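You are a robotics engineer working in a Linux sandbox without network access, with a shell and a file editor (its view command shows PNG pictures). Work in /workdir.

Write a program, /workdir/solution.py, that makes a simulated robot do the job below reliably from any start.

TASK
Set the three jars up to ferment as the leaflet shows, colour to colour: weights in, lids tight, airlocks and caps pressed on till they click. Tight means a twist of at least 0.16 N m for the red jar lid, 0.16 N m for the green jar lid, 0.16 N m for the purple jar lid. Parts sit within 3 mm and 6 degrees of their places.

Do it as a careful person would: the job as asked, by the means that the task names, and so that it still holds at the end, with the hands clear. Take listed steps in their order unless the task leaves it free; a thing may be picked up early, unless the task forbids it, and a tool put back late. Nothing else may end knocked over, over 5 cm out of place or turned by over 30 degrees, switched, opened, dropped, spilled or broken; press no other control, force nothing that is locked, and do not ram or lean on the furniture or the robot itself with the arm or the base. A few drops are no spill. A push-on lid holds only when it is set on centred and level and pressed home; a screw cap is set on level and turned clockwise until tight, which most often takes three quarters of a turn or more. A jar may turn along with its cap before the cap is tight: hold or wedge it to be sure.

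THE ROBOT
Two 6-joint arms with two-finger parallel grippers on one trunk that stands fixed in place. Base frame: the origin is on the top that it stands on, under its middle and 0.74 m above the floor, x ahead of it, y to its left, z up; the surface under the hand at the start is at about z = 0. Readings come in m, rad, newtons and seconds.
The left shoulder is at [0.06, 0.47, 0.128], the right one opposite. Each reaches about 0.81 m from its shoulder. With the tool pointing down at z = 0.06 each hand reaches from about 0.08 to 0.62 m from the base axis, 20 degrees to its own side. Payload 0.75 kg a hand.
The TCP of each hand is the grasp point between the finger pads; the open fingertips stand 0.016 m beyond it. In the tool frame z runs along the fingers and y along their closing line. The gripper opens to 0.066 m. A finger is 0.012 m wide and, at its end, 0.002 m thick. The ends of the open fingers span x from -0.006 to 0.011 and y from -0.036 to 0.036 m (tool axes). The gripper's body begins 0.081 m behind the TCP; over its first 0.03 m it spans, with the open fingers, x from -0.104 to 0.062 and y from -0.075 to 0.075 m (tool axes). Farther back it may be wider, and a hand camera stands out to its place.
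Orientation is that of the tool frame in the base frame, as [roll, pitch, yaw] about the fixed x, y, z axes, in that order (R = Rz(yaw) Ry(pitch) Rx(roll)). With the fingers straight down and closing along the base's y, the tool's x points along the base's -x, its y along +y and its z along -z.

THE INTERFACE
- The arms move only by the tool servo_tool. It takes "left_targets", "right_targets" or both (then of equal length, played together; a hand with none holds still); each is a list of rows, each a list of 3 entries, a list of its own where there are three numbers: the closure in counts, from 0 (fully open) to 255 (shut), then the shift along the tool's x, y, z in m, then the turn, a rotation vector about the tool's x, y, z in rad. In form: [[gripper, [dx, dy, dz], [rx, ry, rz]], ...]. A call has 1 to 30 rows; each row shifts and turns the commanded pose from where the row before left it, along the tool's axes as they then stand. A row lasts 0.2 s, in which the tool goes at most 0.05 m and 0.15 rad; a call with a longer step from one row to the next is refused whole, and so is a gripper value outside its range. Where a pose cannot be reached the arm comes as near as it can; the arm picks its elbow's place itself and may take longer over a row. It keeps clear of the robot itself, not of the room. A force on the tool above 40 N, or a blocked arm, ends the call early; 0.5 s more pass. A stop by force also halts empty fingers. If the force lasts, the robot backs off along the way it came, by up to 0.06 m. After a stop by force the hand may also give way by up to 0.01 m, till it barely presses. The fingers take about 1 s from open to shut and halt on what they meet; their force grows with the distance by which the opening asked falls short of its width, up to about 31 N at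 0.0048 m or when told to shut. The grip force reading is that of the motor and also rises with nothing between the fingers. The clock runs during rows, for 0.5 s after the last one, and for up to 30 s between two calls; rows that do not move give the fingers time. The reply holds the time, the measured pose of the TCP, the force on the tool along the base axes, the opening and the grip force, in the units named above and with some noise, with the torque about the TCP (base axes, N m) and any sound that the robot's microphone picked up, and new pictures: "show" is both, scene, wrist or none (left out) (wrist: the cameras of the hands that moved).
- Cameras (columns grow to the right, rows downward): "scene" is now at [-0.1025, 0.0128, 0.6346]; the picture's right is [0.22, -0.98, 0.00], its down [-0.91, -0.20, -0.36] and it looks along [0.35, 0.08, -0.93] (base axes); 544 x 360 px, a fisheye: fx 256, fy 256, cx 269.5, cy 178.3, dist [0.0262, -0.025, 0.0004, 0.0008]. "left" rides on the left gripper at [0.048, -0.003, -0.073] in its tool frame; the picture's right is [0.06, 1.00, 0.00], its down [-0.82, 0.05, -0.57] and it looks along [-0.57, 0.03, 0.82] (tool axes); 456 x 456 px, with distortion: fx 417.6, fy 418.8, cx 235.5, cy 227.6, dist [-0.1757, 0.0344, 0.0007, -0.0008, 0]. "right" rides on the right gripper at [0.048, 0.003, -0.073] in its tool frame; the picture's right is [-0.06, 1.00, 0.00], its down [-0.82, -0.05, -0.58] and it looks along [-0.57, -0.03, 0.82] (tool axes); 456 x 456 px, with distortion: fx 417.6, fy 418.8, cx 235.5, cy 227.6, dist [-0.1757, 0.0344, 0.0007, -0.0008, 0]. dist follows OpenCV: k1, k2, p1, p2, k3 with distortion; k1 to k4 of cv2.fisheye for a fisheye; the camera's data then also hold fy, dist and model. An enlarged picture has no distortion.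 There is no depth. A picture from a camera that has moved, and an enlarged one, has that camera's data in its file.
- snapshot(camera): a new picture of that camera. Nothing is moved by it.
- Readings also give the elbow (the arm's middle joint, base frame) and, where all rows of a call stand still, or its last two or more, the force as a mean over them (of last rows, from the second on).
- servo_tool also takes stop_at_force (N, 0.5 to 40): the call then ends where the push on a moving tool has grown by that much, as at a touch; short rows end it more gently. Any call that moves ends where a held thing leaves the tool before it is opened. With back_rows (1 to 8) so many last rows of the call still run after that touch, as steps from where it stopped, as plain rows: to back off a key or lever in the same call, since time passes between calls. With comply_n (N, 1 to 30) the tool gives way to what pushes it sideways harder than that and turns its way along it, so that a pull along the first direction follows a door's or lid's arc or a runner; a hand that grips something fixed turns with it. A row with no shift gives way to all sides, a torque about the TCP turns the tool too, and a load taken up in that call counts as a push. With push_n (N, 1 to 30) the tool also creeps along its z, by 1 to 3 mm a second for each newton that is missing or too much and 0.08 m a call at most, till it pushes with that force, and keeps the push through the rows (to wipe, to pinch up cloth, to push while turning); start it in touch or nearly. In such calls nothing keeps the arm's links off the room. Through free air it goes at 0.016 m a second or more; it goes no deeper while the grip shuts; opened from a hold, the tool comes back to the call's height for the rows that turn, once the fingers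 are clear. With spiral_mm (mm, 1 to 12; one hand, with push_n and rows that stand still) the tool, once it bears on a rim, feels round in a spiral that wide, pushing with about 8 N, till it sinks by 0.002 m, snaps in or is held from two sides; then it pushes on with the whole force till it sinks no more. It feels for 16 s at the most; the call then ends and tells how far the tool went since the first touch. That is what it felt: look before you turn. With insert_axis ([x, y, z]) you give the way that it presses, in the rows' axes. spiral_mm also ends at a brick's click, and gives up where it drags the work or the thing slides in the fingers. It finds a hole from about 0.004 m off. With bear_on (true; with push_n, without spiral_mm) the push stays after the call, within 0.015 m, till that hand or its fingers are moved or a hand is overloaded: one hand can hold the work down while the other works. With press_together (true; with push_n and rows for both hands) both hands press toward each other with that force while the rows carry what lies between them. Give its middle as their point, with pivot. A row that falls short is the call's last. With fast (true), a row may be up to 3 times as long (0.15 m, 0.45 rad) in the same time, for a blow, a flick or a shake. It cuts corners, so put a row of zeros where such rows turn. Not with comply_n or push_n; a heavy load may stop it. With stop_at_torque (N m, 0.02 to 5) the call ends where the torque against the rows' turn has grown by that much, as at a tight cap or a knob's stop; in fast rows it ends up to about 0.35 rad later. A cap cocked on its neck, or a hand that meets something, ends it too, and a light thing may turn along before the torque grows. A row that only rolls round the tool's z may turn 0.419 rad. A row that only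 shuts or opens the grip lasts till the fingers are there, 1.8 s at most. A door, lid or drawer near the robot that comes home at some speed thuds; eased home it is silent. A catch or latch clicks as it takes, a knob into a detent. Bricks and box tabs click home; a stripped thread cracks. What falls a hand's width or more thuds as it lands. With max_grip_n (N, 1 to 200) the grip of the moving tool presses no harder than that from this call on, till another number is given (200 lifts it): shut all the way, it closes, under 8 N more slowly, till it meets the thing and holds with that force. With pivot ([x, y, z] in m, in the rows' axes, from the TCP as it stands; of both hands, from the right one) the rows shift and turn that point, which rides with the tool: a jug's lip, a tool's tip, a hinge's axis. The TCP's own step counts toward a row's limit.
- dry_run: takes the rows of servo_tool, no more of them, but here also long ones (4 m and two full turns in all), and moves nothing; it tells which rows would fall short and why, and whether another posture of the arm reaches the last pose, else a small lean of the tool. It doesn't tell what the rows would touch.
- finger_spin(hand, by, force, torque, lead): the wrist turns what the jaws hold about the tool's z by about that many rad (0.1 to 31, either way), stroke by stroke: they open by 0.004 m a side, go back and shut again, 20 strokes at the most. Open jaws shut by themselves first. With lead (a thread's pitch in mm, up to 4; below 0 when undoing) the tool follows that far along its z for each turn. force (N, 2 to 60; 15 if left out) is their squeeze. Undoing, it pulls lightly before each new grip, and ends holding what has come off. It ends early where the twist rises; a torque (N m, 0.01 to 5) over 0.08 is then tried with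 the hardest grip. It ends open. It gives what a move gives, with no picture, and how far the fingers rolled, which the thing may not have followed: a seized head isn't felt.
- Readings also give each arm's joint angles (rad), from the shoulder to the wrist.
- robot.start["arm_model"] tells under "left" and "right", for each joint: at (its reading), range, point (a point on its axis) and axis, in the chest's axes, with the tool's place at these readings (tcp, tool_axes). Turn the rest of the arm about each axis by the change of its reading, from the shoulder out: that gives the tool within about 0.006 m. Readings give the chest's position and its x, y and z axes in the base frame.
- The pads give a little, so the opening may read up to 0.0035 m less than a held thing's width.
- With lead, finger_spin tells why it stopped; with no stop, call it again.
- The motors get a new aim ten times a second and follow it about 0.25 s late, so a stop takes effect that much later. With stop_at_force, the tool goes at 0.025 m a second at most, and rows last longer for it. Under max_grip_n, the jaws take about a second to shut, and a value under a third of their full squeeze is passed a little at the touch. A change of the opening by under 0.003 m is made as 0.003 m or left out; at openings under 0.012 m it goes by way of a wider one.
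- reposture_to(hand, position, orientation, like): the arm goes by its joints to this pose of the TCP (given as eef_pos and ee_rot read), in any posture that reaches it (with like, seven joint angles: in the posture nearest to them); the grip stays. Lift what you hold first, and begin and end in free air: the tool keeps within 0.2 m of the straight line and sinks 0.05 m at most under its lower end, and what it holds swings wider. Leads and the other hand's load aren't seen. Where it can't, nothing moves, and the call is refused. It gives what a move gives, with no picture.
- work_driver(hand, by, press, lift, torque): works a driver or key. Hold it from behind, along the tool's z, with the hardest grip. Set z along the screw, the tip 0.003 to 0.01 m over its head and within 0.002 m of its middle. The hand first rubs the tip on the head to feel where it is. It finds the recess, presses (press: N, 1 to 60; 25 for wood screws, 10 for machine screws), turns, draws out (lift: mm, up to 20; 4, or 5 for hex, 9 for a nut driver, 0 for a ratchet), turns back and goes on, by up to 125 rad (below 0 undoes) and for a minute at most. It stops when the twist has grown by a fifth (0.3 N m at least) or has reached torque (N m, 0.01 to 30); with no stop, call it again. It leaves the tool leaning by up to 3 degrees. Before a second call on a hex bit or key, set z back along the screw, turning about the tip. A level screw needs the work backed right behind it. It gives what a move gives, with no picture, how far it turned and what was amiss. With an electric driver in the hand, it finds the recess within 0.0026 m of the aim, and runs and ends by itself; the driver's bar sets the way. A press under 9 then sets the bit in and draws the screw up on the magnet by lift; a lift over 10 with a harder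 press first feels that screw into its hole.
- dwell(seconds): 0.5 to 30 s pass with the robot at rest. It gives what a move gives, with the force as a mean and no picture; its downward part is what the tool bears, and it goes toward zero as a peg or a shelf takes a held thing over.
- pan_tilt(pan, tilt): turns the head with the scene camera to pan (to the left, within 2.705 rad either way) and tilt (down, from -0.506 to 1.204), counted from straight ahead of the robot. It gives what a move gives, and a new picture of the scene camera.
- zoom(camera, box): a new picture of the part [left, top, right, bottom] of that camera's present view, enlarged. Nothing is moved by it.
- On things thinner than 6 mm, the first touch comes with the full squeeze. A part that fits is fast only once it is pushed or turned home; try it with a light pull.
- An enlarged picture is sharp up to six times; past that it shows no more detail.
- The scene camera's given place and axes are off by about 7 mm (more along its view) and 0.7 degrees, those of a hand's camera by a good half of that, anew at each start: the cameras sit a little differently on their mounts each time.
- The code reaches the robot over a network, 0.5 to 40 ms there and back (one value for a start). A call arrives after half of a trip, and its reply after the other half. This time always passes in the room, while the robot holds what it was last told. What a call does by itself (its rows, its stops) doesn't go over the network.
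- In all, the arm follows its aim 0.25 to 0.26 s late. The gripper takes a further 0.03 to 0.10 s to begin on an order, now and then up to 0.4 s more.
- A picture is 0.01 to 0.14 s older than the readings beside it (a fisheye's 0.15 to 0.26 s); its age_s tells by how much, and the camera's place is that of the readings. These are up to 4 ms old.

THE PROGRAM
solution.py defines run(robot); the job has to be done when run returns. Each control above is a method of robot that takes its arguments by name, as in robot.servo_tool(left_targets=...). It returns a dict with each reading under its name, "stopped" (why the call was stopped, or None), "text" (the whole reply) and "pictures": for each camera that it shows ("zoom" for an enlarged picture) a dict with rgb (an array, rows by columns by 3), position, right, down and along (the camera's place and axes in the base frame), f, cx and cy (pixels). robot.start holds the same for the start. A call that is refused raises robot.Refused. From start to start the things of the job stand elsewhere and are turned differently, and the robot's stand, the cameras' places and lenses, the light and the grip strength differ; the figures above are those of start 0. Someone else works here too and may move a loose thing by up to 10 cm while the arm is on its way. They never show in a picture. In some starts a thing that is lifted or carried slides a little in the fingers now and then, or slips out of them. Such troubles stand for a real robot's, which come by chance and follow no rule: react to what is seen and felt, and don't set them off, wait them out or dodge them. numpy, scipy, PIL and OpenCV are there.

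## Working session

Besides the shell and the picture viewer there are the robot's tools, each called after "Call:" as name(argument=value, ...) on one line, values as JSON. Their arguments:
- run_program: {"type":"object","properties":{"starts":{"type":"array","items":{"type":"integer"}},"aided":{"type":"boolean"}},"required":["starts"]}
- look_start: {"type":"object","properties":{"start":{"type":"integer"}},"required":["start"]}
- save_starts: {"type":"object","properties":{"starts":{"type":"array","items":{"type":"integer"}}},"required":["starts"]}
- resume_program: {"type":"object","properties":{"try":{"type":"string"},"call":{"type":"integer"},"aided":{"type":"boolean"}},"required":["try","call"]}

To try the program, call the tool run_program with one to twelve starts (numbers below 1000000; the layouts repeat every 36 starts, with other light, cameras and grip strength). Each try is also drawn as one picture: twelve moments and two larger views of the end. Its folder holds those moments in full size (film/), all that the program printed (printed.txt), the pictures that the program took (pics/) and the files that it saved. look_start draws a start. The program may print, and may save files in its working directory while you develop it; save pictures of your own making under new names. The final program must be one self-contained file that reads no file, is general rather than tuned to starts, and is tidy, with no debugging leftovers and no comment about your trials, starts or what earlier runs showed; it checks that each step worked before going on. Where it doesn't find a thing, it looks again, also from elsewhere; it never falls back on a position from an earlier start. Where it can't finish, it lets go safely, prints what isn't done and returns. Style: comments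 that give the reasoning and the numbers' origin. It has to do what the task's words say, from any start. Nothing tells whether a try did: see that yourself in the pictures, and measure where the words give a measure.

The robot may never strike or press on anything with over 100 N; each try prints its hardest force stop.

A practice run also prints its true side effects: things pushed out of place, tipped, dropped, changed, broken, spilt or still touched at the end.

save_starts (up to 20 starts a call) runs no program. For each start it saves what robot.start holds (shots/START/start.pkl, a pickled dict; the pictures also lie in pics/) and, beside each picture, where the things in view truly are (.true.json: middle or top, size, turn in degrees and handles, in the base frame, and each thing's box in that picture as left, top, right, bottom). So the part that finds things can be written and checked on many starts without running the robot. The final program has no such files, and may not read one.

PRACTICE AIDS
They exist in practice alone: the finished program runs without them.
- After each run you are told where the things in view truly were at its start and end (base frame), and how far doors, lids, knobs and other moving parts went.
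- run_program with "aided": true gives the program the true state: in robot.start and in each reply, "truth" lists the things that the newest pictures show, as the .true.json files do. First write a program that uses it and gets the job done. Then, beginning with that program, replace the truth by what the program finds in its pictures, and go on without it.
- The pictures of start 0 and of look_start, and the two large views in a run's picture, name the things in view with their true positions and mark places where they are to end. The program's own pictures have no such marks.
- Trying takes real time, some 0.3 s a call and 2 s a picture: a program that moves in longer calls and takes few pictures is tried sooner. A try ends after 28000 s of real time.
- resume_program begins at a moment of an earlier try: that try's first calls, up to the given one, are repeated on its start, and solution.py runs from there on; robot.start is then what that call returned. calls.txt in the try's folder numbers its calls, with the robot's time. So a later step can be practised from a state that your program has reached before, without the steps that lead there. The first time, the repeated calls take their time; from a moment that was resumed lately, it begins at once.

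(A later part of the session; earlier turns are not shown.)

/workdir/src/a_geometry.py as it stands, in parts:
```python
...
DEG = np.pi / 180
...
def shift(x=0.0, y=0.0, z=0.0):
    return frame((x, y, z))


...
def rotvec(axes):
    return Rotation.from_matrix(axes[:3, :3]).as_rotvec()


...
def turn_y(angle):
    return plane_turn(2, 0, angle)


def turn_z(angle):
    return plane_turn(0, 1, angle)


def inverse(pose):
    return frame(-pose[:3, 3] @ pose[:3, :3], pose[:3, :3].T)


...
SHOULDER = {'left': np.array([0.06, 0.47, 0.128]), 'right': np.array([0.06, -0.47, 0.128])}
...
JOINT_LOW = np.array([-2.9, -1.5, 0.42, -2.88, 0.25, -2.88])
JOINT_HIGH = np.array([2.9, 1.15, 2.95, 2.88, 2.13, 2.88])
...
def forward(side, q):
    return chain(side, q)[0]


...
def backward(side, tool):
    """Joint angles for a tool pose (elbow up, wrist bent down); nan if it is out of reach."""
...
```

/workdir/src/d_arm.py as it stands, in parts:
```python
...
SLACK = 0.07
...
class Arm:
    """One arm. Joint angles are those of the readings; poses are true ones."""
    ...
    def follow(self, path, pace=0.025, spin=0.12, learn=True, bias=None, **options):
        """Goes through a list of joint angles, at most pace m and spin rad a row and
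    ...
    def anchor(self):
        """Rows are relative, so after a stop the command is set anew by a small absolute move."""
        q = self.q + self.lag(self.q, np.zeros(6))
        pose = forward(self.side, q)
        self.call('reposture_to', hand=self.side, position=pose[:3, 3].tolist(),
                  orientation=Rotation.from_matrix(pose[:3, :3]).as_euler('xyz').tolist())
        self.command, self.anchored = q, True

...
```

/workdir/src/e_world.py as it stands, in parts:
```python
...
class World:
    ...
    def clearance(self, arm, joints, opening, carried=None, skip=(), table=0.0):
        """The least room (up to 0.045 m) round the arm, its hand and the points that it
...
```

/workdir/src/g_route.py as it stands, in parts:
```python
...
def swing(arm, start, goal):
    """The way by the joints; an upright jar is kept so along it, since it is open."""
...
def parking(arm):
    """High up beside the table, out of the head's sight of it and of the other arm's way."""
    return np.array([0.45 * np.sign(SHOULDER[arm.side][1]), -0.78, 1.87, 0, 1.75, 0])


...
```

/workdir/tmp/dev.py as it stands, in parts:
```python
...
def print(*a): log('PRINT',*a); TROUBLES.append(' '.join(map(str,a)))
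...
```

```bash
cd /workdir && cat tmp/lg.sh; grep -n -E "PRINT|====|pick|sight|reply" runs/032_start9/log.txt | cut -c1-220 | sed -n 1,110p
```

```text
#!/bin/bash
# lg.sh RUN_S [grep -v pattern]: log without noise
sed '/Traceback/,$d' /workdir/runs/${1/_/_start}/log.txt | grep -v "${2:-ZZZ}" | sed 's/  */ /g; s/weight for the \([a-z]*\) jar/\1 W/g; s/tilt est/tilt/' | cut -c1-170
4:[68 154]   sight red airlock chg [-0.5 -3.1 -0.2] at [ 384.2 -467.6   15.8] true-est [0.1 1.1 0.2] tilt est 89 true 90 block:3 s2
5:[74 177]   sight purple airlock chg [ 0.1  0.5 -0.2] at [285.6 -18.2  15.9] true-est [-0.7 -0.7  0.1] tilt est 89 true 90 s4
6:[74 177] ======== fit purple jar  (state 74) cpu 35
8:[84 198]   pick purple jar left tilt -36 open 66 h 64 cost 1.4 cpu 37
9:[86 205]   sight purple jar chg [-1.1 -0.4 -0. ] at [428.4 383.6  55. ] true-est [ 0.9 -0.3 -0. ] tilt est 0 true 0 s5
20:[113 246] ======== fit green jar  (state 113) cpu 40
23:[122 252]   pick green jar left tilt 12 open 66 h 62 cost 0.5 cpu 41
24:[124 260]   sight green jar chg [ 0.6  0.5 -0.7] at [ 88.7 171.1  54.3] true-est [-1.7 -0.9  0.7] tilt est 0 true 0 s10
35:[147 296] ======== fit red jar  (state 147) cpu 44
36:[156 301]     changed: jar of pickles [350.    0.7  65. ] tilt 0 from [ 87.  170.2  55. ]
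38:[156 301]   pick red jar left tilt 0 open 66 h 62 cost 0.1 cpu 45
39:[158 307]   sight red jar chg [ 0.5 -1.2 -0.1] at [431.3 521.3  54.9] true-est [-0.2  1.   0.1] tilt est 0 true 0 s15
50:[184 346] ======== fit weight for the purple jar  (state 184) cpu 55
53:[193 358]   pick weight for the purple jar right tilt 0 open 28 h 20 cost 0.1 cpu 56
54:[196 368]   sight weight for the purple jar chg [-0.8  1.5 -2.2] at [189.6 -10.7   9.8] true-est [ 0.3 -0.6  2.2] tilt est 0 true 0 s20
65:[225 402] ======== fit weight for the green jar  (state 225) cpu 58
68:[234 407]   pick weight for the green jar left tilt 12 open 28 h 21 cost 0.6 cpu 60
69:[236 415]   sight weight for the green jar chg [-0.7 -1.1 -2.3] at [305.3 273.1   9.7] true-est [0.4 0.8 2.3] tilt est 0 true 0 s25
80:[260 446] ======== fit weight for the red jar  (state 260) cpu 62
83:[269 451]   pick weight for the red jar left tilt 0 open 28 h 20 cost 0.2 cpu 63
84:[271 457]   sight weight for the red jar chg [ 1.  -0.4 -1.8] at [307.5 404.2  10.2] true-est [-1.1 -0.2  1.8] tilt est 0 true 0 s30
95:[295 488] ======== fit red lid  (state 295) cpu 70
99:[304 498]   pick red lid right tilt -12 open 66 h 12 cost 0.7 cpu 72
100:[306 508]   sight red lid chg [-0.9 -0.3 -0.3] at [ 237.8 -121.6    9.8] true-est [-0.5  1.   1.2] tilt est 0 true 0 cap:0 s35
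105:[322 534]   pick red lid left tilt 0 open 66 h 11 cost 0.3 cpu 73
106:[325 543]   sight red lid chg [0.1 2.3 0.7] at [200.1   2.3  10.7] true-est [-0.   0.3  0.3] tilt est 0 true 0 s38
107:[330 549] PRINT red lid: a finger met something on the way to the red lid
110:[340 556]   pick red lid left tilt 0 open 66 h 11 cost 1.6 cpu 75
111:[343 566]   sight red lid chg [0.1 0.2 0.8] at [200.1   2.5  10.8] true-est [-0.1  0.1  0.2] tilt est 0 true 0 s39
120:[370 619]     reply: ['stopped in row 18 (left hand): the torque grew by the amount asked; the commanded pose is now the measured one']
126:[393 678]     reply: ['stopped in row 9 (left hand): the torque grew by the amount asked; the commanded pose is now the measured one']
131:[402 688] ======== fit green lid  (state 402) cpu 77
135:[411 693]   pick green lid right tilt -24 open 66 h 14 cost 1.3 cpu 80
136:[414 703]   sight green lid chg [ 1.   0.2 -2. ] at [470.9 -56.7   8. ] true-est [-0.2 -0.3  3. ] tilt est 0 true 0 s44
141:[431 734]   pick green lid right tilt 0 open 66 h 11 cost 2.8 cpu 82
142:[433 737]   sight green lid chg [-1.1  0.9 -0.2] at [ 238.9 -119.1    9.8] true-est [0.4 0.4 1.2] tilt est 0 true 0 cap:1 s47
165:[504 879]     reply: ['stopped in row 16 (right hand): the torque grew by the amount asked; the commanded pose is now the measured one']
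170:[514 891] ======== fit purple lid  (state 514) cpu 86
173:[523 896]   pick purple lid right tilt 0 open 66 h 11 cost 1.0 cpu 88
174:[525 902]   sight purple lid chg [-2.2  1.1  0.6] at [ 221.7 -474.    10.6] true-est [ 0.6 -0.5  0.4] tilt est 0 true 0 s56
175:[533 911] PRINT purple lid: a finger met something on the way to the purple lid
177:[543 915]   pick purple lid right tilt 0 open 66 h 11 cost 2.5 cpu 90
178:[545 921]   sight purple lid chg [-0.7 -0.2  0.8] at [ 220.9 -474.3   10.8] true-est [ 1.4 -0.3  0.2] tilt est 0 true 0 s57
179:[547 924]   sight purple lid chg [-0.1 -0.1  0.7] at [ 220.8 -474.4   10.8] true-est [ 1.4 -0.2  0.2] tilt est 0 true 0 s58
180:[549 926]   sight purple lid chg [ 0.3 -0.3  0.9] at [ 221.1 -474.7   10.9] true-est [1.2 0.1 0.1] tilt est 0 true 0 s59
181:[549 926] PRINT purple lid: the purple lid seems to be somewhere else at each look
183:[559 931]   pick purple lid right tilt 0 open 66 h 11 cost 3.7 cpu 92
184:[561 938]   sight purple lid chg [-0.   0.2  0.8] at [ 221.1 -474.5   10.8] true-est [ 1.2 -0.   0.2] tilt est 0 true 0 s60
185:[563 940]   sight purple lid chg [-0.  -0.2  1. ] at [ 221.1 -474.7   11.1] true-est [ 1.2  0.2 -0.1] tilt est 0 true 0 s61
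186:[565 942]   sight purple lid chg [0.1 0.3 0.9] at [ 221.1 -474.4   10.9] true-est [ 1.2 -0.2  0.1] tilt est 0 true 0 s62
187:[565 942] PRINT purple lid: the purple lid seems to be somewhere else at each look
189:[575 947]   pick purple lid right tilt 0 open 66 h 11 cost 5.0 cpu 94
190:[577 954]   sight purple lid chg [-0.1 -0.1  0.9] at [ 221.  -474.5   10.9] true-est [ 1.3 -0.   0.1] tilt est 0 true 0 s63
191:[579 956]   sight purple lid chg [-0.1  0.1  0.9] at [ 220.9 -474.5   10.9] true-est [ 1.4 -0.1  0.1] tilt est 0 true 0 s64
192:[581 958]   sight purple lid chg [-0.1 -0.3  0.8] at [ 220.8 -474.8   10.8] true-est [1.5 0.2 0.2] tilt est 0 true 0 s65
193:[581 958] PRINT purple lid: the purple lid seems to be somewhere else at each look
195:[591 963]   pick purple lid right tilt 0 open 66 h 11 cost 6.3 cpu 97
196:[593 970]   sight purple lid chg [0.3 0.4 0.6] at [ 221.1 -474.4   10.6] true-est [ 1.2 -0.1  0.4] tilt est 0 true 0 s66
197:[595 972]   sight purple lid chg [-0.1 -0.1  0.8] at [ 221.  -474.5   10.8] true-est [ 1.3 -0.   0.2] tilt est 0 true 0 s67
198:[597 974]   sight purple lid chg [0.1 0.  0.6] at [ 221.  -474.5   10.6] true-est [ 1.2 -0.1  0.4] tilt est 0 true 0 s68
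199:[597 974] PRINT purple lid: the purple lid seems to be somewhere else at each look
201:[607 978]   pick purple lid right tilt 0 open 66 h 11 cost 7.6 cpu 99
202:[609 986]   sight purple lid chg [-0.  -0.   0.7] at [ 221.  -474.5   10.7] true-est [ 1.3 -0.   0.3] tilt est 0 true 0 s69
203:[611 988]   sight purple lid chg [ 0.3 -0.2  0.9] at [ 221.3 -474.7   10.9] true-est [1.  0.1 0.1] tilt est 0 true 0 s70
204:[613 990]   sight purple lid chg [-0.3  0.1  1. ] at [ 221.  -474.6   11. ] true-est [ 1.3 -0.   0. ] tilt est 0 true 0 s71
205:[613 990] PRINT purple lid: the purple lid seems to be somewhere else at each look
207:[623 995]   pick purple lid right tilt 0 open 66 h 11 cost 8.9 cpu 102
208:[625 1002]   sight purple lid chg [0.  0.2 0.9] at [ 221.  -474.3   10.9] true-est [ 1.3 -0.2  0.1] tilt est 0 true 0 s72
209:[627 1004]   sight purple lid chg [-0.1 -0.1  0.7] at [ 220.9 -474.5   10.8] true-est [ 1.3 -0.1  0.2] tilt est 0 true 0 s73
210:[629 1006]   sight purple lid chg [ 0.1 -0.1  0.9] at [ 221.  -474.5   10.9] true-est [ 1.3 -0.   0.1] tilt est 0 true 0 s74
211:[629 1006] PRINT purple lid: the purple lid seems to be somewhere else at each look
212:[630 1008] ======== fit green airlock  (state 630) cpu 109
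215:[639 1016]   pick green airlock right tilt -90 open 45 h 50 cost 0.7 cpu 112
216:[643 1026]   sight green airlock chg [-1.4  0.2 -1. ] at [ 245.9 -406.6   15.1] true-est [-0.3 -0.1  0.9] tilt est 90 true 90 lid:1 s76
217:[647 1033]   sight green airlock chg [ 0.3 -0.3 -1.7] at [ 246.2 -406.8   14.2] true-est [-0.5  0.1  1.8] tilt est 90 true 90 lid:0 s78
218:[651 1039]   sight green airlock chg [-0.3  0.1 -0.8] at [ 245.9 -406.7   15.2] true-est [-0.2 -0.   0.8] tilt est 90 true 90 lid:0 s80
219:[651 1039] PRINT green airlock: the green airlock seems to be somewhere else at each look
222:[661 1046]   pick green airlock right tilt -90 open 41 h 50 cost 1.4 cpu 123
223:[665 1057]   sight green airlock chg [ 0.4 -0.2 -1.3] at [ 246.3 -406.8   14.4] true-est [-0.6  0.2  1.6] tilt est 90 true 90 lid:0 s82
224:[669 1063]   sight green airlock chg [-1.   0.2  0.7] at [ 245.3 -406.6   16.5] true-est [ 0.4 -0.1 -0.5] tilt est 90 true 90 lid:0 s84
225:[673 1069]   sight green airlock chg [ 0.5 -0.1 -0.1] at [ 245.8 -406.7   15.7] true-est [-0.1  0.   0.3] tilt est 90 true 90 lid:0 s86
226:[673 1069] PRINT green airlock: the green airlock seems to be somewhere else at each look
229:[683 1076]   pick green airlock right tilt -105 open 45 h 51 cost 1.7 cpu 132
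230:[687 1085]   sight green airlock chg [-0.6  0.2  0.2] at [ 245.1 -406.5   16.1] true-est [ 0.5 -0.2 -0.1] tilt est 89 true 90 lid:1 s88
231:[691 1092]   sight green airlock chg [-0.2 -0.   0.4] at [ 245.  -406.5   16.2] true-est [ 0.7 -0.2 -0.2] tilt est 89 true 90 lid:0 s90
232:[695 1098]   sight green airlock chg [0.2 0.  0.2] at [ 245.2 -406.5   16.1] true-est [ 0.5 -0.2 -0.1] tilt est 90 true 90 lid:0 s92
233:[695 1098] PRINT green airlock: the green airlock seems to be somewhere else at each look
236:[705 1104]   pick green airlock right tilt -90 open 41 h 42 cost 2.1 cpu 143
237:[709 1114]   sight green airlock chg [ 0.4  0.1 -0.3] at [ 245.6 -406.4   15.6] true-est [ 0.1 -0.3  0.4] tilt est 90 true 90 lid:0 s94
238:[713 1120]   sight green airlock chg [-0.1 -0.1  0.2] at [ 245.4 -406.5   16. ] true-est [ 0.3 -0.2 -0. ] tilt est 90 true 90 lid:0 s96
239:[717 1126]   sight green airlock chg [ 0.1  0.1 -0. ] at [ 245.5 -406.5   15.8] true-est [ 0.2 -0.2  0.2] tilt est 90 true 90 lid:0 s98
240:[717 1126] PRINT green airlock: the green airlock seems to be somewhere else at each look
243:[727 1133]   pick green airlock right tilt 90 open 45 h 50 cost 2.4 cpu 153
244:[732 1147]   sight green airlock chg [-1.1 -1.4 -1.8] at [ 244.4 -407.9   14. ] true-est [1.3 1.2 2. ] tilt est 87 true 90 lid:1 s100
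245:[736 1153]   sight green airlock chg [-0.1 -0.1 -2.1] at [ 244.3 -408.    13.9] true-est [1.4 1.3 2.1] tilt est 87 true 90 lid:1 s102
246:[740 1159]   sight green airlock chg [-0.2  0.2 -1.8] at [ 244.1 -407.8   14.2] true-est [1.5 1.1 1.8] tilt est 87 true 90 lid:0 s104
247:[740 1159] PRINT green airlock: the green airlock seems to be somewhere else at each look
250:[751 1170]   pick green airlock right tilt 90 open 41 h 50 cost 3.0 cpu 163
251:[756 1185]   sight green airlock chg [ 0.4  0.2 -0.8] at [ 244.5 -407.5   15.3] true-est [1.2 0.9 0.7] tilt est 90 true 90 lid:1 s106
252:[760 1191]   sight green airlock chg [ 0.2 -0.6 -1.5] at [ 244.7 -408.2   14.3] true-est [1.  1.5 1.7] tilt est 87 true 90 lid:1 s108
253:[764 1198]   sight green airlock chg [-0.4  0.  -2. ] at [ 244.3 -408.1   14. ] true-est [1.4 1.4 2. ] tilt est 87 true 90 lid:0 s110
254:[764 1198] PRINT green airlock: the green airlock seems to be somewhere else at each look
257:[775 1211]   pick green airlock right tilt -90 open 26 h 13 cost 3.4 cpu 175
258:[779 1220]   sight green airlock chg [1.  1.7 0.2] at [ 245.3 -406.5   16.1] true-est [ 0.4 -0.2 -0.1] tilt est 90 true 90 lid:2 s112
259:[783 1227]   sight green airlock chg [ 0.3 -0.   0.2] at [ 245.6 -406.5   16. ] true-est [ 0.1 -0.2  0. ] tilt est 90 true 90 lid:0 s114
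260:[787 1232]   sight green airlock chg [-0.3 -0.   0.5] at [ 245.3 -406.5   16.3] true-est [ 0.4 -0.2 -0.3] tilt est 90 true 90 lid:0 s116
261:[787 1232] PRINT green airlock: the green airlock seems to be somewhere else at each look
262:[788 1236] ======== fit red airlock  (state 788) cpu 181
264:[797 1238]   pick red airlock right tilt -52 open 45 h 49 cost 1.5 cpu 182
265:[801 1246]   sight red airlock chg [-0.2  1.8 -0.6] at [ 384.  -465.9   15.3] true-est [ 0.3 -0.6  0.7] tilt est 90 true 90 block:3 s118
```

```bash
cd /workdir && cat tmp/dv.py | head -70; cat > tmp/an60.py <<'EOF'
import sys,pickle,glob,re
sys.path.insert(0,'/workdir/tmp')
from dv import *
np.set_printoptions(precision=3,suppress=True,linewidth=200)
run=sys.argv[1]
for fn in sorted(glob.glob(f'/workdir/runs/{run}/s[0-9]*.pkl')):
    d=pickle.load(open(fn,'rb'))
    if not d.get('arms'): continue
    out=[]
    for a in d['arms']:
        dq=a['command']-a['q']
        if np.abs(dq).max()>0.05: out.append(f"{a['side']} q {a['q']} cmd-q {dq}")
    if out: print(fn[-8:-4],d['tag'],*out)
EOF
python tmp/an60.py 032_start9 | head -40; python tmp/an60.py 032_start2 | head -30
```

```text
import pickle,json,glob,sys,time,re
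for _f in sorted(glob.glob('/workdir/src/[a-y]_*.py')): exec(compile(open(_f).read(),_f,'exec'))
np.set_printoptions(precision=2,suppress=True,linewidth=200)
def truths(s):
    seen={}
    for c in ['scene','left','right']:
        for t in json.load(open(f'/workdir/shots/{s%36}/pics/000_{c}.true.json'))['things']:
            seen[(t['name'],tuple(t['centre']))]=t
    return list(seen.values())
def img8(v,gain=200): return np.clip(v.rgb*gain,0,255).astype(np.uint8)[...,::-1].copy()
def draw(v,sets,scale=1,crop=None,gain=200,tag=''):
    im=img8(v,gain); o=np.zeros(2)
    if crop is not None:
        c=np.maximum(np.array(crop,int),0); im=im[c[1]:c[3],c[0]:c[2]]; o=c[:2]
    im=cv2.resize(im,None,fx=scale,fy=scale,interpolation=cv2.INTER_CUBIC if scale>1 else cv2.INTER_AREA)
    for uv,col in sets:
        for p in uv:
            if np.all(np.abs(p)<5000): cv2.circle(im,tuple(np.round(((p-o+0.5)*scale-0.5)*4).astype(int)),4,col,-1,cv2.LINE_AA,2)
    cv2.putText(im,tag,(3,14),0,0.5,(255,0,0))
    return im
def dots(v,kind,pose): return v.project(placed(kind.edges(apply(inverse(pose),v.eye)),pose)[:,:3])
def montage(ims,cols,name='/workdir/tmp/g.png',w=None):
    if w: ims=[cv2.resize(i,(w,int(i.shape[0]*w/i.shape[1])),interpolation=cv2.INTER_AREA) for i in ims]
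    H=max(i.shape[0] for i in ims);W=max(i.shape[1] for i in ims)
    ims=[cv2.copyMakeBorder(i,0,H-i.shape[0],0,W-i.shape[1],0) for i in ims]
    cols=min(cols,len(ims))
    while len(ims)%cols: ims.append(ims[0]*0)
    cv2.imwrite(name,np.vstack([np.hstack(ims[r:r+cols]) for r in range(0,len(ims),cols)]))
def load_map(s):
    log=pickle.load(open(f'/workdir/runs/012_start{s}/log.pkl','rb'))
    return table_map([t['pictures']['zoom'] for t in log['tiles']]),log
SS=(2,8,14,18,20,23,24,26,28,34)
def mkview(d):
    v=View.__new__(View); v.__dict__.update(d); v.channels={}
    if d['hidden'].dtype==np.uint8 and d['hidden'].ndim<2 or d['hidden'].shape[-1]==1:
        v.hidden=cv2.imdecode(d['hidden'],0).astype(np.float32)
        v.rgb=balanced(cv2.imdecode(d['raw'],1).astype(np.float32)) if d['rgb'] is None else cv2.imdecode(d['rgb'],1).astype(np.float32)/160
    else: v.rgb=v.rgb.astype(np.float32); v.hidden=v.hidden.astype(np.float32)
    return v
KIND={k.name:k for k in (*KINDS,RACK,BLOCK)}
def mkworld(ws):
    w=World()
    for t,d in zip(w.fixed+w.parts,ws['things']): t.__dict__.update(d)
    w.__dict__.update(ws['rest']); return w
def mkarms(w,states):
    arms=[]
    for d in states:
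        a=Arm.__new__(Arm); a.__dict__.update(d); a.held=None if d['held'] is None else w.parts[d['held']]; arms.append(a)
    return arms
class Shot:
    def __init__(s,run,n=None):
        s.fn=run if n is None else f'/workdir/runs/{run.replace("_","_start")}/s{n:03d}.pkl'; d=pickle.load(open(s.fn,'rb')); s.__dict__.update(d)
        s.name=re.sub(r'.*runs/(\d+)_start(\d+)/s0*(\d+).pkl',r'\1_\2/\3',s.fn)
        s.view=mkview(d['view']); s.world=mkworld(d['world']); s.arms=mkarms(s.world,d['arms']); s.sets=[(KIND[k],p) for k,p in d['sets']]
        if 'side' in d: s.arm=s.arms[list(SHOULDER).index(d['side'])]
def shots(runs,pat):
    for r in runs.split():
        for d in sorted(glob.glob(f'/workdir/runs/{r.replace("_","_start") if "_" in r else r+"_*"}')):
            for l in open(d+'/log.txt'):
                m=re.search(r' s(\d+)\s*$',l)
                if m and re.search(pat,l): yield Shot(f'{d}/s{int(m[1]):03d}.pkl')
NAMES={(JAR,'red'):'jar of peppers',(JAR,'green'):'jar of pickles',(JAR,'purple'):'jar of beets'}
def tname(p): return NAMES.get((p.kind,p.colour)) or {WEIGHT:'glass weight',LID:p.colour+' jar lid',AIRLOCK:p.colour+' airlock',CAP:p.colour+' airlock cap'}[p.kind]
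def true_of(p,near,now):
    c=[t for t in now if t['name']==tname(p)]
    return min(c,key=lambda t:np.linalg.norm(np.array(t['centre'])-near)) if c else None
from PIL import Image
def true_frame(rack):
    """maps true coordinates into the program's frame"""
    x,y=rack[:2,3]; return rack@inverse(shift(0.3 if x<0.32 else 0.35,round(y/0.05)*0.05))
s008 hold purple jar left q [-1.017  0.714  0.984 -0.374  0.911 -2.426] cmd-q [ 0.003 -0.066 -0.011 -0.006 -0.007  0.002]
s013 hold green jar left q [-0.989  0.607  1.062 -0.099  1.29   0.599] cmd-q [ 0.001 -0.061  0.003 -0.006 -0.007 -0.   ]
s051 hold green lid right q [1.009 0.754 0.688 0.025 1.689 2.434] cmd-q [ 0.002  0.009 -0.052  0.001  0.025  0.01 ]
s053 hold green lid right q [1.013 0.75  0.699 0.019 1.691 2.441] cmd-q [ 0.002  0.01  -0.051  0.003  0.022  0.004]
s057 sight purple lid right q [-0.065 -0.632  2.532  0.021  1.246 -0.579] cmd-q [-0.009  0.085  0.113 -0.01  -0.184 -0.002]
s058 sight purple lid right q [-0.082 -0.63   2.533  0.014  1.248 -0.586] cmd-q [-0.016  0.08   0.114 -0.014 -0.185  0.002]
s059 sight purple lid right q [-0.081 -0.63   2.536  0.013  1.244 -0.575] cmd-q [-0.017  0.079  0.111 -0.01  -0.181 -0.002]
s060 sight purple lid right q [-0.082 -0.638  2.533  0.021  1.248 -0.586] cmd-q [-0.008  0.089  0.114 -0.014 -0.186  0.003]
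s061 sight purple lid right q [-0.078 -0.635  2.536  0.009  1.243 -0.572] cmd-q [-0.014  0.086  0.11  -0.011 -0.181 -0.003]
s062 sight purple lid right q [-0.085 -0.632  2.535  0.016  1.244 -0.582] cmd-q [-0.014  0.082  0.112 -0.012 -0.182  0.001]
s063 sight purple lid right q [-0.081 -0.637  2.536  0.019  1.244 -0.587] cmd-q [-0.009  0.088  0.11  -0.013 -0.182  0.005]
s064 sight purple lid right q [-0.079 -0.629  2.532  0.011  1.245 -0.575] cmd-q [-0.013  0.079  0.115 -0.014 -0.183  0.001]
s065 sight purple lid right q [-0.081 -0.63   2.536  0.011  1.243 -0.577] cmd-q [-0.015  0.079  0.111 -0.008 -0.181 -0.002]
s066 sight purple lid right q [-0.079 -0.636  2.537  0.014  1.245 -0.586] cmd-q [-0.014  0.085  0.11  -0.009 -0.182  0.001]
s067 sight purple lid right q [-0.075 -0.634  2.537  0.01   1.243 -0.567] cmd-q [-0.014  0.085  0.109 -0.01  -0.181 -0.002]
s068 sight purple lid right q [-0.083 -0.632  2.537  0.014  1.243 -0.574] cmd-q [-0.014  0.083  0.11  -0.008 -0.181 -0.008]
s069 sight purple lid right q [-0.08  -0.634  2.539  0.015  1.241 -0.588] cmd-q [-0.016  0.084  0.108 -0.008 -0.179  0.   ]
s070 sight purple lid right q [-0.075 -0.631  2.537  0.011  1.242 -0.567] cmd-q [-0.015  0.082  0.109 -0.012 -0.18  -0.003]
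s071 sight purple lid right q [-0.086 -0.631  2.538  0.019  1.24  -0.581] cmd-q [-0.012  0.082  0.109 -0.012 -0.179 -0.004]
s072 sight purple lid right q [-0.085 -0.636  2.54   0.014  1.241 -0.585] cmd-q [-0.013  0.086  0.107 -0.01  -0.179 -0.001]
s073 sight purple lid right q [-0.081 -0.631  2.535  0.013  1.241 -0.566] cmd-q [-0.016  0.081  0.111 -0.008 -0.179 -0.003]
s074 sight purple lid right q [-0.069 -0.631  2.536  0.014  1.241 -0.576] cmd-q [-0.014  0.08   0.111 -0.008 -0.179 -0.008]
s075 aside green airlock right q [ 0.337 -0.476  2.441  0.013  1.197  0.386] cmd-q [-0.012  0.059  0.105 -0.003 -0.168 -0.003]
s076 sight green airlock right q [ 0.337 -0.476  2.441  0.013  1.197  0.386] cmd-q [-0.012  0.059  0.105 -0.003 -0.168 -0.003]
s077 aside green airlock right q [ 0.406 -0.462  2.431 -0.043  1.214  0.497] cmd-q [-0.009  0.063  0.104 -0.007 -0.169  0.008]
s078 sight green airlock right q [ 0.406 -0.462  2.431 -0.043  1.214  0.497] cmd-q [-0.009  0.063  0.104 -0.007 -0.169  0.008]
s079 aside green airlock right q [ 0.452 -0.478  2.415 -0.087  1.226  0.564] cmd-q [-0.007  0.051  0.11  -0.014 -0.167  0.021]
s080 sight green airlock right q [ 0.452 -0.478  2.415 -0.087  1.226  0.564] cmd-q [-0.007  0.051  0.11  -0.014 -0.167  0.021]
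s081 aside green airlock right q [ 0.454 -0.473  2.41  -0.079  1.239  0.567] cmd-q [-0.002  0.052  0.106 -0.012 -0.161  0.024]
s082 sight green airlock right q [ 0.454 -0.473  2.41  -0.079  1.239  0.567] cmd-q [-0.002  0.052  0.106 -0.012 -0.161  0.024]
s083 aside green airlock right q [ 0.446 -0.465  2.416 -0.074  1.237  0.557] cmd-q [-0.007  0.056  0.106 -0.009 -0.167  0.019]
s084 sight green airlock right q [ 0.446 -0.465  2.416 -0.074  1.237  0.557] cmd-q [-0.007  0.056  0.106 -0.009 -0.167  0.019]
s085 aside green airlock right q [ 0.463 -0.457  2.403 -0.086  1.251  0.585] cmd-q [-0.007  0.052  0.107 -0.012 -0.164  0.018]
s086 sight green airlock right q [ 0.463 -0.457  2.403 -0.086  1.251  0.585] cmd-q [-0.007  0.052  0.107 -0.012 -0.164  0.018]
s087 aside green airlock right q [ 0.237 -0.224  2.274  0.085  1.372  0.294] cmd-q [-0.008  0.058  0.089 -0.006 -0.153 -0.013]
s088 sight green airlock right q [ 0.237 -0.224  2.274  0.085  1.372  0.294] cmd-q [-0.008  0.058  0.089 -0.006 -0.153 -0.013]
s089 aside green airlock right q [ 0.211 -0.224  2.276  0.103  1.377  0.251] cmd-q [-0.007  0.055  0.091 -0.005 -0.158 -0.009]
s090 sight green airlock right q [ 0.211 -0.224  2.276  0.103  1.377  0.251] cmd-q [-0.007  0.055  0.091 -0.005 -0.158 -0.009]
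s091 aside green airlock right q [ 0.23  -0.22   2.269  0.091  1.383  0.28 ] cmd-q [-0.008  0.059  0.091 -0.007 -0.157 -0.014]
s092 sight green airlock right q [ 0.23  -0.22   2.269  0.091  1.383  0.28 ] cmd-q [-0.008  0.059  0.091 -0.007 -0.157 -0.014]
s006 hold purple jar right q [ 1.293  0.448  1.43   0.004  1.267 -0.367] cmd-q [-0.003 -0.063 -0.006 -0.001 -0.002 -0.004]
s011 hold green jar left q [-0.26   0.578  1.349 -0.685  1.035  1.398] cmd-q [ 0.002 -0.059 -0.02  -0.007  0.003  0.   ]
s013 hold green jar left q [-1.006  0.743  0.907 -0.364  1.014  0.648] cmd-q [ 0.001 -0.067  0.005 -0.006 -0.01  -0.004]
s021 hold red jar left q [-0.962  0.574  1.119 -0.146  1.261  0.602] cmd-q [-0.001 -0.064 -0.013 -0.001 -0.001 -0.   ]
s024 hold weight for the purple jar left q [-0.722  0.595  1.326 -0.016  1.23   0.459] cmd-q [ 0.    -0.054 -0.005 -0.001 -0.001  0.003]
s052 hold red lid left q [-1.218  0.585  1.361 -0.014  1.201  1.208] cmd-q [ 0.001 -0.05  -0.005 -0.003 -0.002  0.002]
s053 hold red lid left q [-1.011  0.751  0.679 -0.02   1.706 -0.178] cmd-q [ 0.005 -0.056  0.022 -0.001 -0.015  0.001]
s061 sight purple lid right q [-0.752 -0.686  2.573  0.006  1.254 -0.63 ] cmd-q [ 0.009  0.069  0.088  0.003 -0.152  0.01 ]
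s062 sight purple lid right q [-0.738 -0.688  2.574  0.006  1.271 -0.625] cmd-q [ 0.023  0.075  0.098 -0.004 -0.171  0.026]
s063 sight purple lid right q [-0.718 -0.687  2.574  0.002  1.282 -0.605] cmd-q [ 0.012  0.083  0.106 -0.002 -0.19   0.016]
s064 sight purple lid right q [-0.741 -0.684  2.574 -0.005  1.274 -0.617] cmd-q [ 0.023  0.089  0.106 -0.002 -0.191  0.023]
s065 sight purple lid right q [-0.709 -0.685  2.572  0.002  1.278 -0.586] cmd-q [ 0.01   0.091  0.108  0.005 -0.198  0.008]
s066 sight purple lid right q [-0.709 -0.682  2.574  0.003  1.272 -0.586] cmd-q [-0.     0.087  0.107  0.006 -0.191  0.   ]
s067 sight purple lid right q [-0.729 -0.69   2.575 -0.003  1.276 -0.607] cmd-q [ 0.015  0.094  0.106 -0.002 -0.195  0.013]
s068 sight purple lid right q [-0.708 -0.686  2.572  0.005  1.276 -0.592] cmd-q [ 0.01   0.09   0.109  0.004 -0.196  0.014]
s069 sight purple lid right q [-0.71  -0.687  2.572 -0.     1.276 -0.591] cmd-q [ 0.004  0.092  0.108 -0.    -0.196  0.002]
s070 sight purple lid right q [-0.72  -0.686  2.569 -0.002  1.28  -0.604] cmd-q [ 0.011  0.09   0.111  0.    -0.198  0.01 ]
s071 sight purple lid right q [-0.702 -0.682  2.572  0.004  1.273 -0.589] cmd-q [ 0.007  0.087  0.108  0.005 -0.193  0.009]
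s072 sight purple lid right q [-0.708 -0.68   2.571  0.003  1.273 -0.59 ] cmd-q [ 0.     0.086  0.108  0.002 -0.193 -0.001]
s073 sight purple lid right q [-0.721 -0.686  2.571 -0.004  1.279 -0.606] cmd-q [ 0.007  0.092  0.109 -0.001 -0.198  0.007]
s074 sight purple lid right q [-0.699 -0.686  2.572  0.003  1.276 -0.577] cmd-q [ 0.006  0.092  0.108  0.006 -0.196  0.001]
s075 sight purple lid right q [-0.716 -0.682  2.571  0.006  1.278 -0.597] cmd-q [ 0.005  0.087  0.109  0.004 -0.198  0.003]
s076 sight purple lid right q [-0.718 -0.689  2.573 -0.004  1.276 -0.601] cmd-q [ 0.007  0.094  0.107 -0.001 -0.196  0.006]
s077 sight purple lid right q [-0.699 -0.686  2.568  0.002  1.282 -0.579] cmd-q [ 0.006  0.092  0.112  0.006 -0.202  0.003]
s078 sight purple lid right q [-0.715 -0.678  2.568  0.006  1.277 -0.596] cmd-q [ 0.006  0.083  0.112  0.004 -0.196  0.003]
s079 sight purple lid right q [-0.711 -0.681  2.568  0.008  1.274 -0.598] cmd-q [ 0.002  0.086  0.112  0.001 -0.193  0.003]
s080 sight purple lid right q [-0.716 -0.679  2.568  0.     1.275 -0.598] cmd-q [ 0.003  0.085  0.111 -0.002 -0.195  0.001]
s081 sight purple lid right q [-0.7   -0.677  2.574  0.003  1.269 -0.593] cmd-q [ 0.002  0.083  0.106  0.003 -0.189  0.005]
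s082 aside green airlock right q [ 0.515  0.111  1.836 -0.011  1.229  0.666] cmd-q [ 0.004  0.062  0.069 -0.005 -0.135  0.007]
s083 sight green airlock right q [ 0.515  0.111  1.836 -0.011  1.229  0.666] cmd-q [ 0.004  0.062  0.069 -0.005 -0.135  0.007]
```

```bash
cd /workdir && ls runs/032_start9 | grep -v -E "^s[0-9]|state_" ; sed -n 522,536p runs/032_start9/calls.txt | cut -c1-400; python - <<'EOF'
import pickle
T=pickle.load(open('/workdir/runs/032_start9/trace.pkl','rb'))
for t in T:
    if 522<=t[0]<=546 or 324<=t[0]<=345: print(t)
EOF
```

```text
cal_left.pkl
cal_right.pkl
calls.txt
film
film.png
log.txt
pics
printed.txt
solution.py
trace.pkl
522 896.6 s zoom
523 896.6 s zoom
524 900.9 s servo_tool
525 901.6 s servo_tool
526 903.2 s servo_tool
527 904.4 s servo_tool
528 905.1 s servo_tool
529 905.9 s servo_tool
530 907.0 s servo_tool
531 907.8 s servo_tool
532 909.3 s servo_tool
533 910.9 s servo_tool
534 913.0 s servo_tool
535 915.4 s servo_tool
536 915.4 s zoom
(324, 'left', [1.304, 0.48, 0.0, 1.398, -0.019, 1.25, 0.382], [0.8, -4.6, 6.1], None)
(325, 'left', [1.304, 0.48, 0.0, 1.398, -0.019, 1.25, 0.382], [0.6, -3.3, 5.3], None)
(326, 'left', [1.297, 0.553, 0.0, 1.395, -0.023, 1.183, 0.37], [-6.3, 16.8, 0.4], None)
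(327, 'left', [1.292, 0.557, 0.0, 1.384, -0.019, 1.19, 0.365], [-6.4, 18.2, -1.7], None)
(328, 'left', [1.292, 0.581, 0.0, 1.421, -0.019, 1.129, 0.365], [0.7, -4.8, 5.7], None)
(329, 'left', [1.292, 0.588, 0.0, 1.417, -0.017, 1.131, 0.365], [-4.4, 17.3, 1.1], None)
(330, 'left', [1.292, 0.569, 0.0, 1.414, -0.014, 1.129, 0.367], [0.6, -5.5, -5.1], None)
(331, 'left', [1.292, 0.513, 0.0, 1.363, -0.014, 1.229, 0.367], [-1.7, 2.5, -8.5], None)
(332, 'left', [-0.463, -0.766, 0.0, 1.868, 0.01, 1.749, -0.017], [5.7, 1.8, 8.1], None)
(341, 'left', [0.693, 0.023, 0.0, 1.45, -0.005, 1.56, 0.356], [-9.9, 8.3, -7.5], None)
(342, 'left', [1.306, 0.48, 0.0, 1.405, -0.017, 1.251, 0.559], [2.1, -4.5, 5.9], None)
(343, 'left', [1.306, 0.48, 0.0, 1.407, -0.017, 1.25, 0.559], [1.8, -4.1, 5.2], None)
(344, 'left', [1.297, 0.56, 0.0, 1.382, -0.021, 1.192, 0.545], [-5.1, 16.5, 0.7], None)
(345, 'left', [1.29, 0.546, 0.0, 1.384, -0.014, 1.187, 0.534], [5.0, -19.8, -1.3], None)
(524, 'right', [-0.005, -0.562, 0.0, 2.606, 0.017, 1.091, 0.721], [-0.7, -0.8, 8.1], None)
(525, 'right', [-0.005, -0.562, 0.0, 2.608, 0.017, 1.089, 0.721], [-1.1, -0.9, 7.5], None)
(526, 'right', [-0.04, -0.473, 0.0, 2.649, 0.017, 0.958, 0.684], [0.8, 1.9, 8.2], None)
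(527, 'right', [-0.04, -0.471, 0.0, 2.651, 0.017, 0.967, 0.679], [2.4, 0.0, 0.7], None)
(528, 'right', [-0.04, -0.471, 0.0, 2.651, 0.017, 0.969, 0.679], [3.0, -0.6, 0.4], None)
(529, 'right', [-0.04, -0.471, 0.0, 2.651, 0.017, 0.969, 0.679], [2.0, 0.3, 0.4], None)
(530, 'right', [-0.042, -0.473, 0.0, 2.651, 0.017, 0.977, 0.679], [-1.4, 1.5, 1.8], None)
(531, 'right', [-0.042, -0.473, 0.0, 2.651, 0.017, 0.977, 0.679], [5.2, -0.2, -1.6], None)
(532, 'right', [-0.037, -0.482, 0.0, 2.641, 0.01, 0.988, 0.686], [0.8, 1.4, 7.6], None)
(533, 'right', [-0.042, -0.483, 0.0, 2.641, 0.017, 0.99, 0.689], [1.4, 1.8, 6.9], None)
(534, 'right', [-0.044, -0.607, 0.0, 2.412, 0.023, 1.337, 0.686], [2.0, -0.5, -9.1], None)
(535, 'right', [-0.473, -0.688, 0.0, 1.676, 0.003, 1.864, -0.007], [1.7, 0.6, -8.9], None)
(544, 'right', [-0.065, -0.632, 0.0, 2.532, 0.021, 1.246, -0.579], [-1.1, 0.9, 7.5], None)
(545, 'right', [-0.065, -0.632, 0.0, 2.532, 0.021, 1.246, -0.579], [-0.4, 1.4, 6.8], None)
(546, 'right', [-0.082, -0.632, 0.0, 2.532, 0.014, 1.25, -0.586], [0.1, 1.5, 8.3], None)
```

```bash
cd /workdir && cat build.sh && cat > tmp/exp20.py <<'EOF'


import pickle
def run(robot):
    world=World(); out=[]
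    arms=[Arm(robot,s) for s in SHOULDER]
    for a in arms:
        a.anchor(); a.follow(swing(a,a.q,parking(a))[1:],0.035)
    a=arms[1]
    def dry(a,goal):
        row=inverse(forward(a.side,a.command))@goal
        try: r=robot.dry_run(**{a.side+'_targets':[[0,row[:3,3].tolist(),rotvec(row).tolist()]]}); return r['text']
        except robot.Refused as e: return 'REF '+str(e)
    for yaw in (0,40,90,180):
        for r in (0.14,0.17,0.2,0.24):
            T=shift(0.06+r,-0.47,0.02)@turn_z(yaw*DEG)@turn_y(np.pi)
            q=backward('right',T)
            print(yaw,r,q.round(2),round(world.clearance(a,[q],0.066,table=0.05)[0]*1000),dry(a,T)[:300].replace('\n',' / '))
EOF
./build.sh tmp/exp20.py
```

```text
#!/bin/bash
# usage: build.sh [dev files...]
cd /workdir; cat src/[a-z]_*.py "$@" > solution.py; python -c "import ast;ast.parse(open('/workdir/solution.py').read())"
```

Call:
run_program(starts=[9])

```text
start 9: the program ran to its end; ended at 10 s after 20 calls; force stops 0; side effects: none; picture: runs/033_start9/film.png
truly, at the start (base frame, m): jar of peppers middle [0.428, 0.522, 0.055], turned 81.0 degrees; glass weight middle [0.304, 0.403, 0.012], turned 58.0 degrees; jar of pickles middle [0.086, 0.168, 0.055], turned 175.0 degrees; glass weight middle [0.19, -0.013, 0.012], turned 151.0 degrees; jar of beets middle [0.427, 0.383, 0.055], turned 116.0 degrees; glass weight middle [0.304, 0.273, 0.012], turned -167.0 degrees; red jar lid middle [0.238, -0.122, 0.011], turned -125.0 degrees; red airlock middle [0.387, -0.467, 0.016], turned 31.0 degrees; red airlock cap middle [0.265, -0.262, 0.007], turned -93.0 degrees; green jar lid middle [0.471, -0.057, 0.011], turned 106.0 degrees; green airlock middle [0.248, -0.408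, 0.016], turned -92.0 degrees; green airlock cap middle [0.05, -0.229, 0.007], turned -46.0 degrees; purple jar lid middle [0.225, -0.476, 0.011], turned 56.0 degrees; purple airlock middle [0.285, -0.02, 0.016], turned 86.0 degrees; purple airlock cap middle [0.151, -0.104, 0.007], turned -172.0 degrees; airlock block middle [0.42, -0.325, 0.011], turned -90.0 degrees
truly, at the end (base frame, m): jar of peppers middle [0.428, 0.522, 0.055], turned 81.0 degrees; glass weight middle [0.304, 0.403, 0.012], turned 58.0 degrees; jar of pickles middle [0.086, 0.168, 0.055], turned 175.0 degrees; glass weight middle [0.19, -0.013, 0.012], turned 151.0 degrees; jar of beets middle [0.427, 0.383, 0.055], turned 116.0 degrees; glass weight middle [0.304, 0.273, 0.012], turned -167.0 degrees; red jar lid middle [0.238, -0.122, 0.011], turned -125.0 degrees; red airlock middle [0.387, -0.467, 0.016], turned 31.0 degrees; red airlock cap middle [0.265, -0.262, 0.007], turned -93.0 degrees; green jar lid middle [0.471, -0.057, 0.011], turned 106.0 degrees; green airlock middle [0.248, -0.408, 0.016], turned -92.0 degrees; green airlock cap middle [0.05, -0.229, 0.007], turned -46.0 degrees; purple jar lid middle [0.225, -0.476, 0.011], turned 56.0 degrees; purple airlock middle [0.285, -0.02, 0.016], turned 86.0 degrees; purple airlock cap middle [0.151, -0.104, 0.007], turned -172.0 degrees; airlock block middle [0.42, -0.325, 0.011], turned -90.0 degrees
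 0.   -0.46  2.78  0.    0.83  0.  ] 2 every row is in reach
0 0.17 [ 0.   -0.34  2.69  0.    0.79  0.  ] 17 every row is in reach
0 0.2 [ 0.   -0.23  2.59  0.    0.78  0.  ] 36 every row is in reach
0 0.24 [ 0.   -0.1   2.46  0.    0.78  0.  ] 45 every row is in reach
40 0.14 [ 0.   -0.46  2.78  0.    0.83 -0.7 ] -10 right hand would fall short: row 1 (row 1: the arm would meet the robot's body; short by 0.064 m and 0.227 rad; no clear posture reaches the last pose from here)
40 0.17 [ 0.   -0.34  2.69  0.    0.79 -0.7 ] 16 every row is in reach
40 0.2 [ 0.   -0.23  2.59  0.    0.78 -0.7 ] 39 every row is in reach
40 0.24 [ 0.   -0.1   2.46  0.    0.78 -0.7 ] 45 every row is in reach
90 0.14 [ 0.   -0.46  2.78  0.    0.83 -1.57] -18 right hand would fall short: row 1 (row 1: the arm would meet the robot's body; short by 0.089 m and 0.576 rad; no clear posture reaches the last pose from here)
90 0.17 [ 0.   -0.34  2.69  0.    0.79 -1.57] 6 right hand would fall short: row 1 (row 1: the arm would meet the robot's body; short by 0.047 m and 0.297 rad; no clear posture reaches the last pose from here; it does with the tool turned by [-0.192, 0.192, 0.0] rad about the base axes)
90 0.2 [ 0.   -0.23  2.59  0.    0.78 -1.57] 33 every row is in reach
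90 0.24 [ 0.   -0.1   2.46  0.    0.78 -1.57] 45 every row is in reach
180 0.14 [ 0.   -0.46  2.78  0.    0.83 -3.14] -36 right hand would fall short: row 1 (row 1: the arm would meet the robot's body; short by 0.059 m and 0.506 rad; no clear posture reaches the last pose from here; it does with the tool turned by [-0.192, 0.192, 0.0] rad about the base axes)
180 0.17 [ 0.   -0.34  2.69  0.    0.79 -3.14] -7 right hand would fall short: row 1 (row 1: joint 6 at its end (1 is at the shoulder); short by 0.009 m and 0.07 rad; no clear posture reaches the last pose from here; it does with the tool turned by [0.262, 0.0, 0.0] rad about the base axes)
180 0.2 [ 0.   -0.23  2.59  0.    0.78 -3.14] 23 right hand would fall short: row 1 (row 1: joint 6 at its end (1 is at the shoulder); short by 0.009 m and 0.07 rad; no clear posture reaches the last pose from here; it does with the tool turned by [0.262, 0.0, 0.0] rad about the base axes)
180 0.24 [ 0.   -0.1   2.46  0.    0.78 -3.14] 45 right hand would fall short: row 1 (row 1: joint 6 at its end (1 is at the shoulder); short by 0.01 m and 0.07 rad; no clear posture reaches the last pose from here; it does with the tool turned by [0.262, 0.0, 0.0] rad about the base axes)
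```

```bash
cd /workdir && cat > tmp/exp20.py <<'EOF'


import pickle
def run(robot):
    world=World(); out=[]
    arms=[Arm(robot,s) for s in SHOULDER]
    for a in arms:
        a.anchor(); a.follow(swing(a,a.q,parking(a))[1:],0.035)
    def dry(a,goal):
        row=inverse(forward(a.side,a.command))@goal
        try: r=robot.dry_run(**{a.side+'_targets':[[0,row[:3,3].tolist(),rotvec(row).tolist()]]}); return r['text']
        except robot.Refused as e: return 'REF '+str(e)
    rng=np.random.default_rng(int(robot.start['left_eef_pos'][1]*1e5)%1000)
    for a in arms:
        n=400000
        q=rng.uniform(JOINT_LOW-SLACK,JOINT_HIGH+SLACK,(n,6)); q[:,3]*=0.5
        T=forward(a.side,q); p=T[:,:3,3]
        ok=(p[:,0]>0)&(p[:,0]<0.6)&(np.abs(p[:,1])<0.66)&(p[:,2]>0.005)&(p[:,2]<0.36)&(T[:,2,2]<-0.35)&(np.abs(backward(a.side,T)-q).max(1)<1e-3)
        q,T=q[ok][:12000],T[ok][:12000]
        c=np.concatenate([world.clearance(a,q[i:i+1000],0.066,table=0.05) for i in range(0,len(q),1000)])
        idx=np.r_[np.flatnonzero((c>-0.01)&(c<0.04))[:330],np.flatnonzero((c>=0.04)&((q[:,2]>2.3)|(q[:,4]>1.7)))[:200],np.flatnonzero(c>=0.04)[-40:]]
        for i in idx: out.append((a.side,q[i],c[i],dry(a,T[i])))
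        pickle.dump(out,open('dry.pkl','wb'))
    print(len(out))
EOF
./build.sh tmp/exp20.py
```

```text
(no output)
```

Call:
run_program(starts=[9,2])

```text
start 9: the program ran to its end; ended at 57 s after 1144 calls; force stops 0; side effects: none; picture: runs/034_start9/film.png
truly, at the start (base frame, m): jar of peppers middle [0.428, 0.522, 0.055], turned 81.0 degrees; glass weight middle [0.304, 0.403, 0.012], turned 58.0 degrees; jar of pickles middle [0.086, 0.168, 0.055], turned 175.0 degrees; glass weight middle [0.19, -0.013, 0.012], turned 151.0 degrees; jar of beets middle [0.427, 0.383, 0.055], turned 116.0 degrees; glass weight middle [0.304, 0.273, 0.012], turned -167.0 degrees; red jar lid middle [0.238, -0.122, 0.011], turned -125.0 degrees; red airlock middle [0.387, -0.467, 0.016], turned 31.0 degrees; red airlock cap middle [0.265, -0.262, 0.007], turned -93.0 degrees; green jar lid middle [0.471, -0.057, 0.011], turned 106.0 degrees; green airlock middle [0.248, -0.408, 0.016], turned -92.0 degrees; green airlock cap middle [0.05, -0.229, 0.007], turned -46.0 degrees; purple jar lid middle [0.225, -0.476, 0.011], turned 56.0 degrees; purple airlock middle [0.285, -0.02, 0.016], turned 86.0 degrees; purple airlock cap middle [0.151, -0.104, 0.007], turned -172.0 degrees; airlock block middle [0.42, -0.325, 0.011], turned -90.0 degrees
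truly, at the end (base frame, m): jar of peppers middle [0.428, 0.522, 0.055], turned 81.0 degrees; glass weight middle [0.304, 0.403, 0.012], turned 58.0 degrees; jar of pickles middle [0.086, 0.168, 0.055], turned 175.0 degrees; glass weight middle [0.19, -0.013, 0.012], turned 151.0 degrees; jar of beets middle [0.427, 0.383, 0.055], turned 116.0 degrees; glass weight middle [0.304, 0.273, 0.012], turned -167.0 degrees; red jar lid middle [0.238, -0.122, 0.011], turned -125.0 degrees; red airlock middle [0.387, -0.467, 0.016], turned 31.0 degrees; red airlock cap middle [0.265, -0.262, 0.007], turned -93.0 degrees; green jar lid middle [0.471, -0.057, 0.011], turned 106.0 degrees; green airlock middle [0.248, -0.408, 0.016], turned -92.0 degrees; green airlock cap middle [0.05, -0.229, 0.007], turned -46.0 degrees; purple jar lid middle [0.225, -0.476, 0.011], turned 56.0 degrees; purple airlock middle [0.285, -0.02, 0.016], turned 86.0 degrees; purple airlock cap middle [0.151, -0.104, 0.007], turned -172.0 degrees; airlock block middle [0.42, -0.325, 0.011], turned -90.0 degrees
1140

start 2: the program ran to its end; ended at 35 s after 1144 calls; force stops 0; side effects: none; picture: runs/034_start2/film.png
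truly, at the start (base frame, m): jar of peppers middle [0.204, 0.117, 0.055], turned 88.0 degrees; glass weight middle [0.252, 0.421, 0.012], turned 146.0 degrees; jar of pickles middle [0.558, 0.224, 0.055], turned -81.0 degrees; glass weight middle [0.102, 0.203, 0.012], turned -18.0 degrees; jar of beets middle [0.185, -0.022, 0.055], turned -88.0 degrees; glass weight middle [0.431, 0.142, 0.012], turned 71.0 degrees; red jar lid middle [0.462, -0.269, 0.011], turned 94.0 degrees; red airlock middle [0.349, -0.59, 0.016], turned 70.0 degrees; red airlock cap middle [0.301, -0.342, 0.007], turned -15.0 degrees; green jar lid middle [0.179, -0.101, 0.011], turned -14.0 degrees; green airlock middle [0.398, -0.293, 0.016], turned -101.0 degrees; green airlock cap middle [0.196, -0.258, 0.007], turned 132.0 degrees; purple jar lid middle [0.179, -0.565, 0.011], turned 175.0 degrees; purple airlock middle [0.474, -0.381, 0.016], turned 85.0 degrees; purple airlock cap middle [0.163, -0.179, 0.007], turned 169.0 degrees; airlock block middle [0.42, -0.425, 0.011], turned -90.0 degrees
truly, at the end (base frame, m): jar of peppers middle [0.204, 0.117, 0.055], turned 88.0 degrees; glass weight middle [0.252, 0.421, 0.012], turned 146.0 degrees; jar of pickles middle [0.558, 0.224, 0.055], turned -81.0 degrees; glass weight middle [0.102, 0.203, 0.012], turned -18.0 degrees; jar of beets middle [0.185, -0.022, 0.055], turned -88.0 degrees; glass weight middle [0.431, 0.142, 0.012], turned 71.0 degrees; red jar lid middle [0.462, -0.269, 0.011], turned 94.0 degrees; red airlock middle [0.349, -0.59, 0.016], turned 70.0 degrees; red airlock cap middle [0.301, -0.342, 0.007], turned -15.0 degrees; green jar lid middle [0.179, -0.101, 0.011], turned -14.0 degrees; green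 airlock middle [0.398, -0.293, 0.016], turned -101.0 degrees; green airlock cap middle [0.196, -0.258, 0.007], turned 132.0 degrees; purple jar lid middle [0.179, -0.565, 0.011], turned 175.0 degrees; purple airlock middle [0.474, -0.381, 0.016], turned 85.0 degrees; purple airlock cap middle [0.163, -0.179, 0.007], turned 169.0 degrees; airlock block middle [0.42, -0.425, 0.011], turned -90.0 degrees
1140
```

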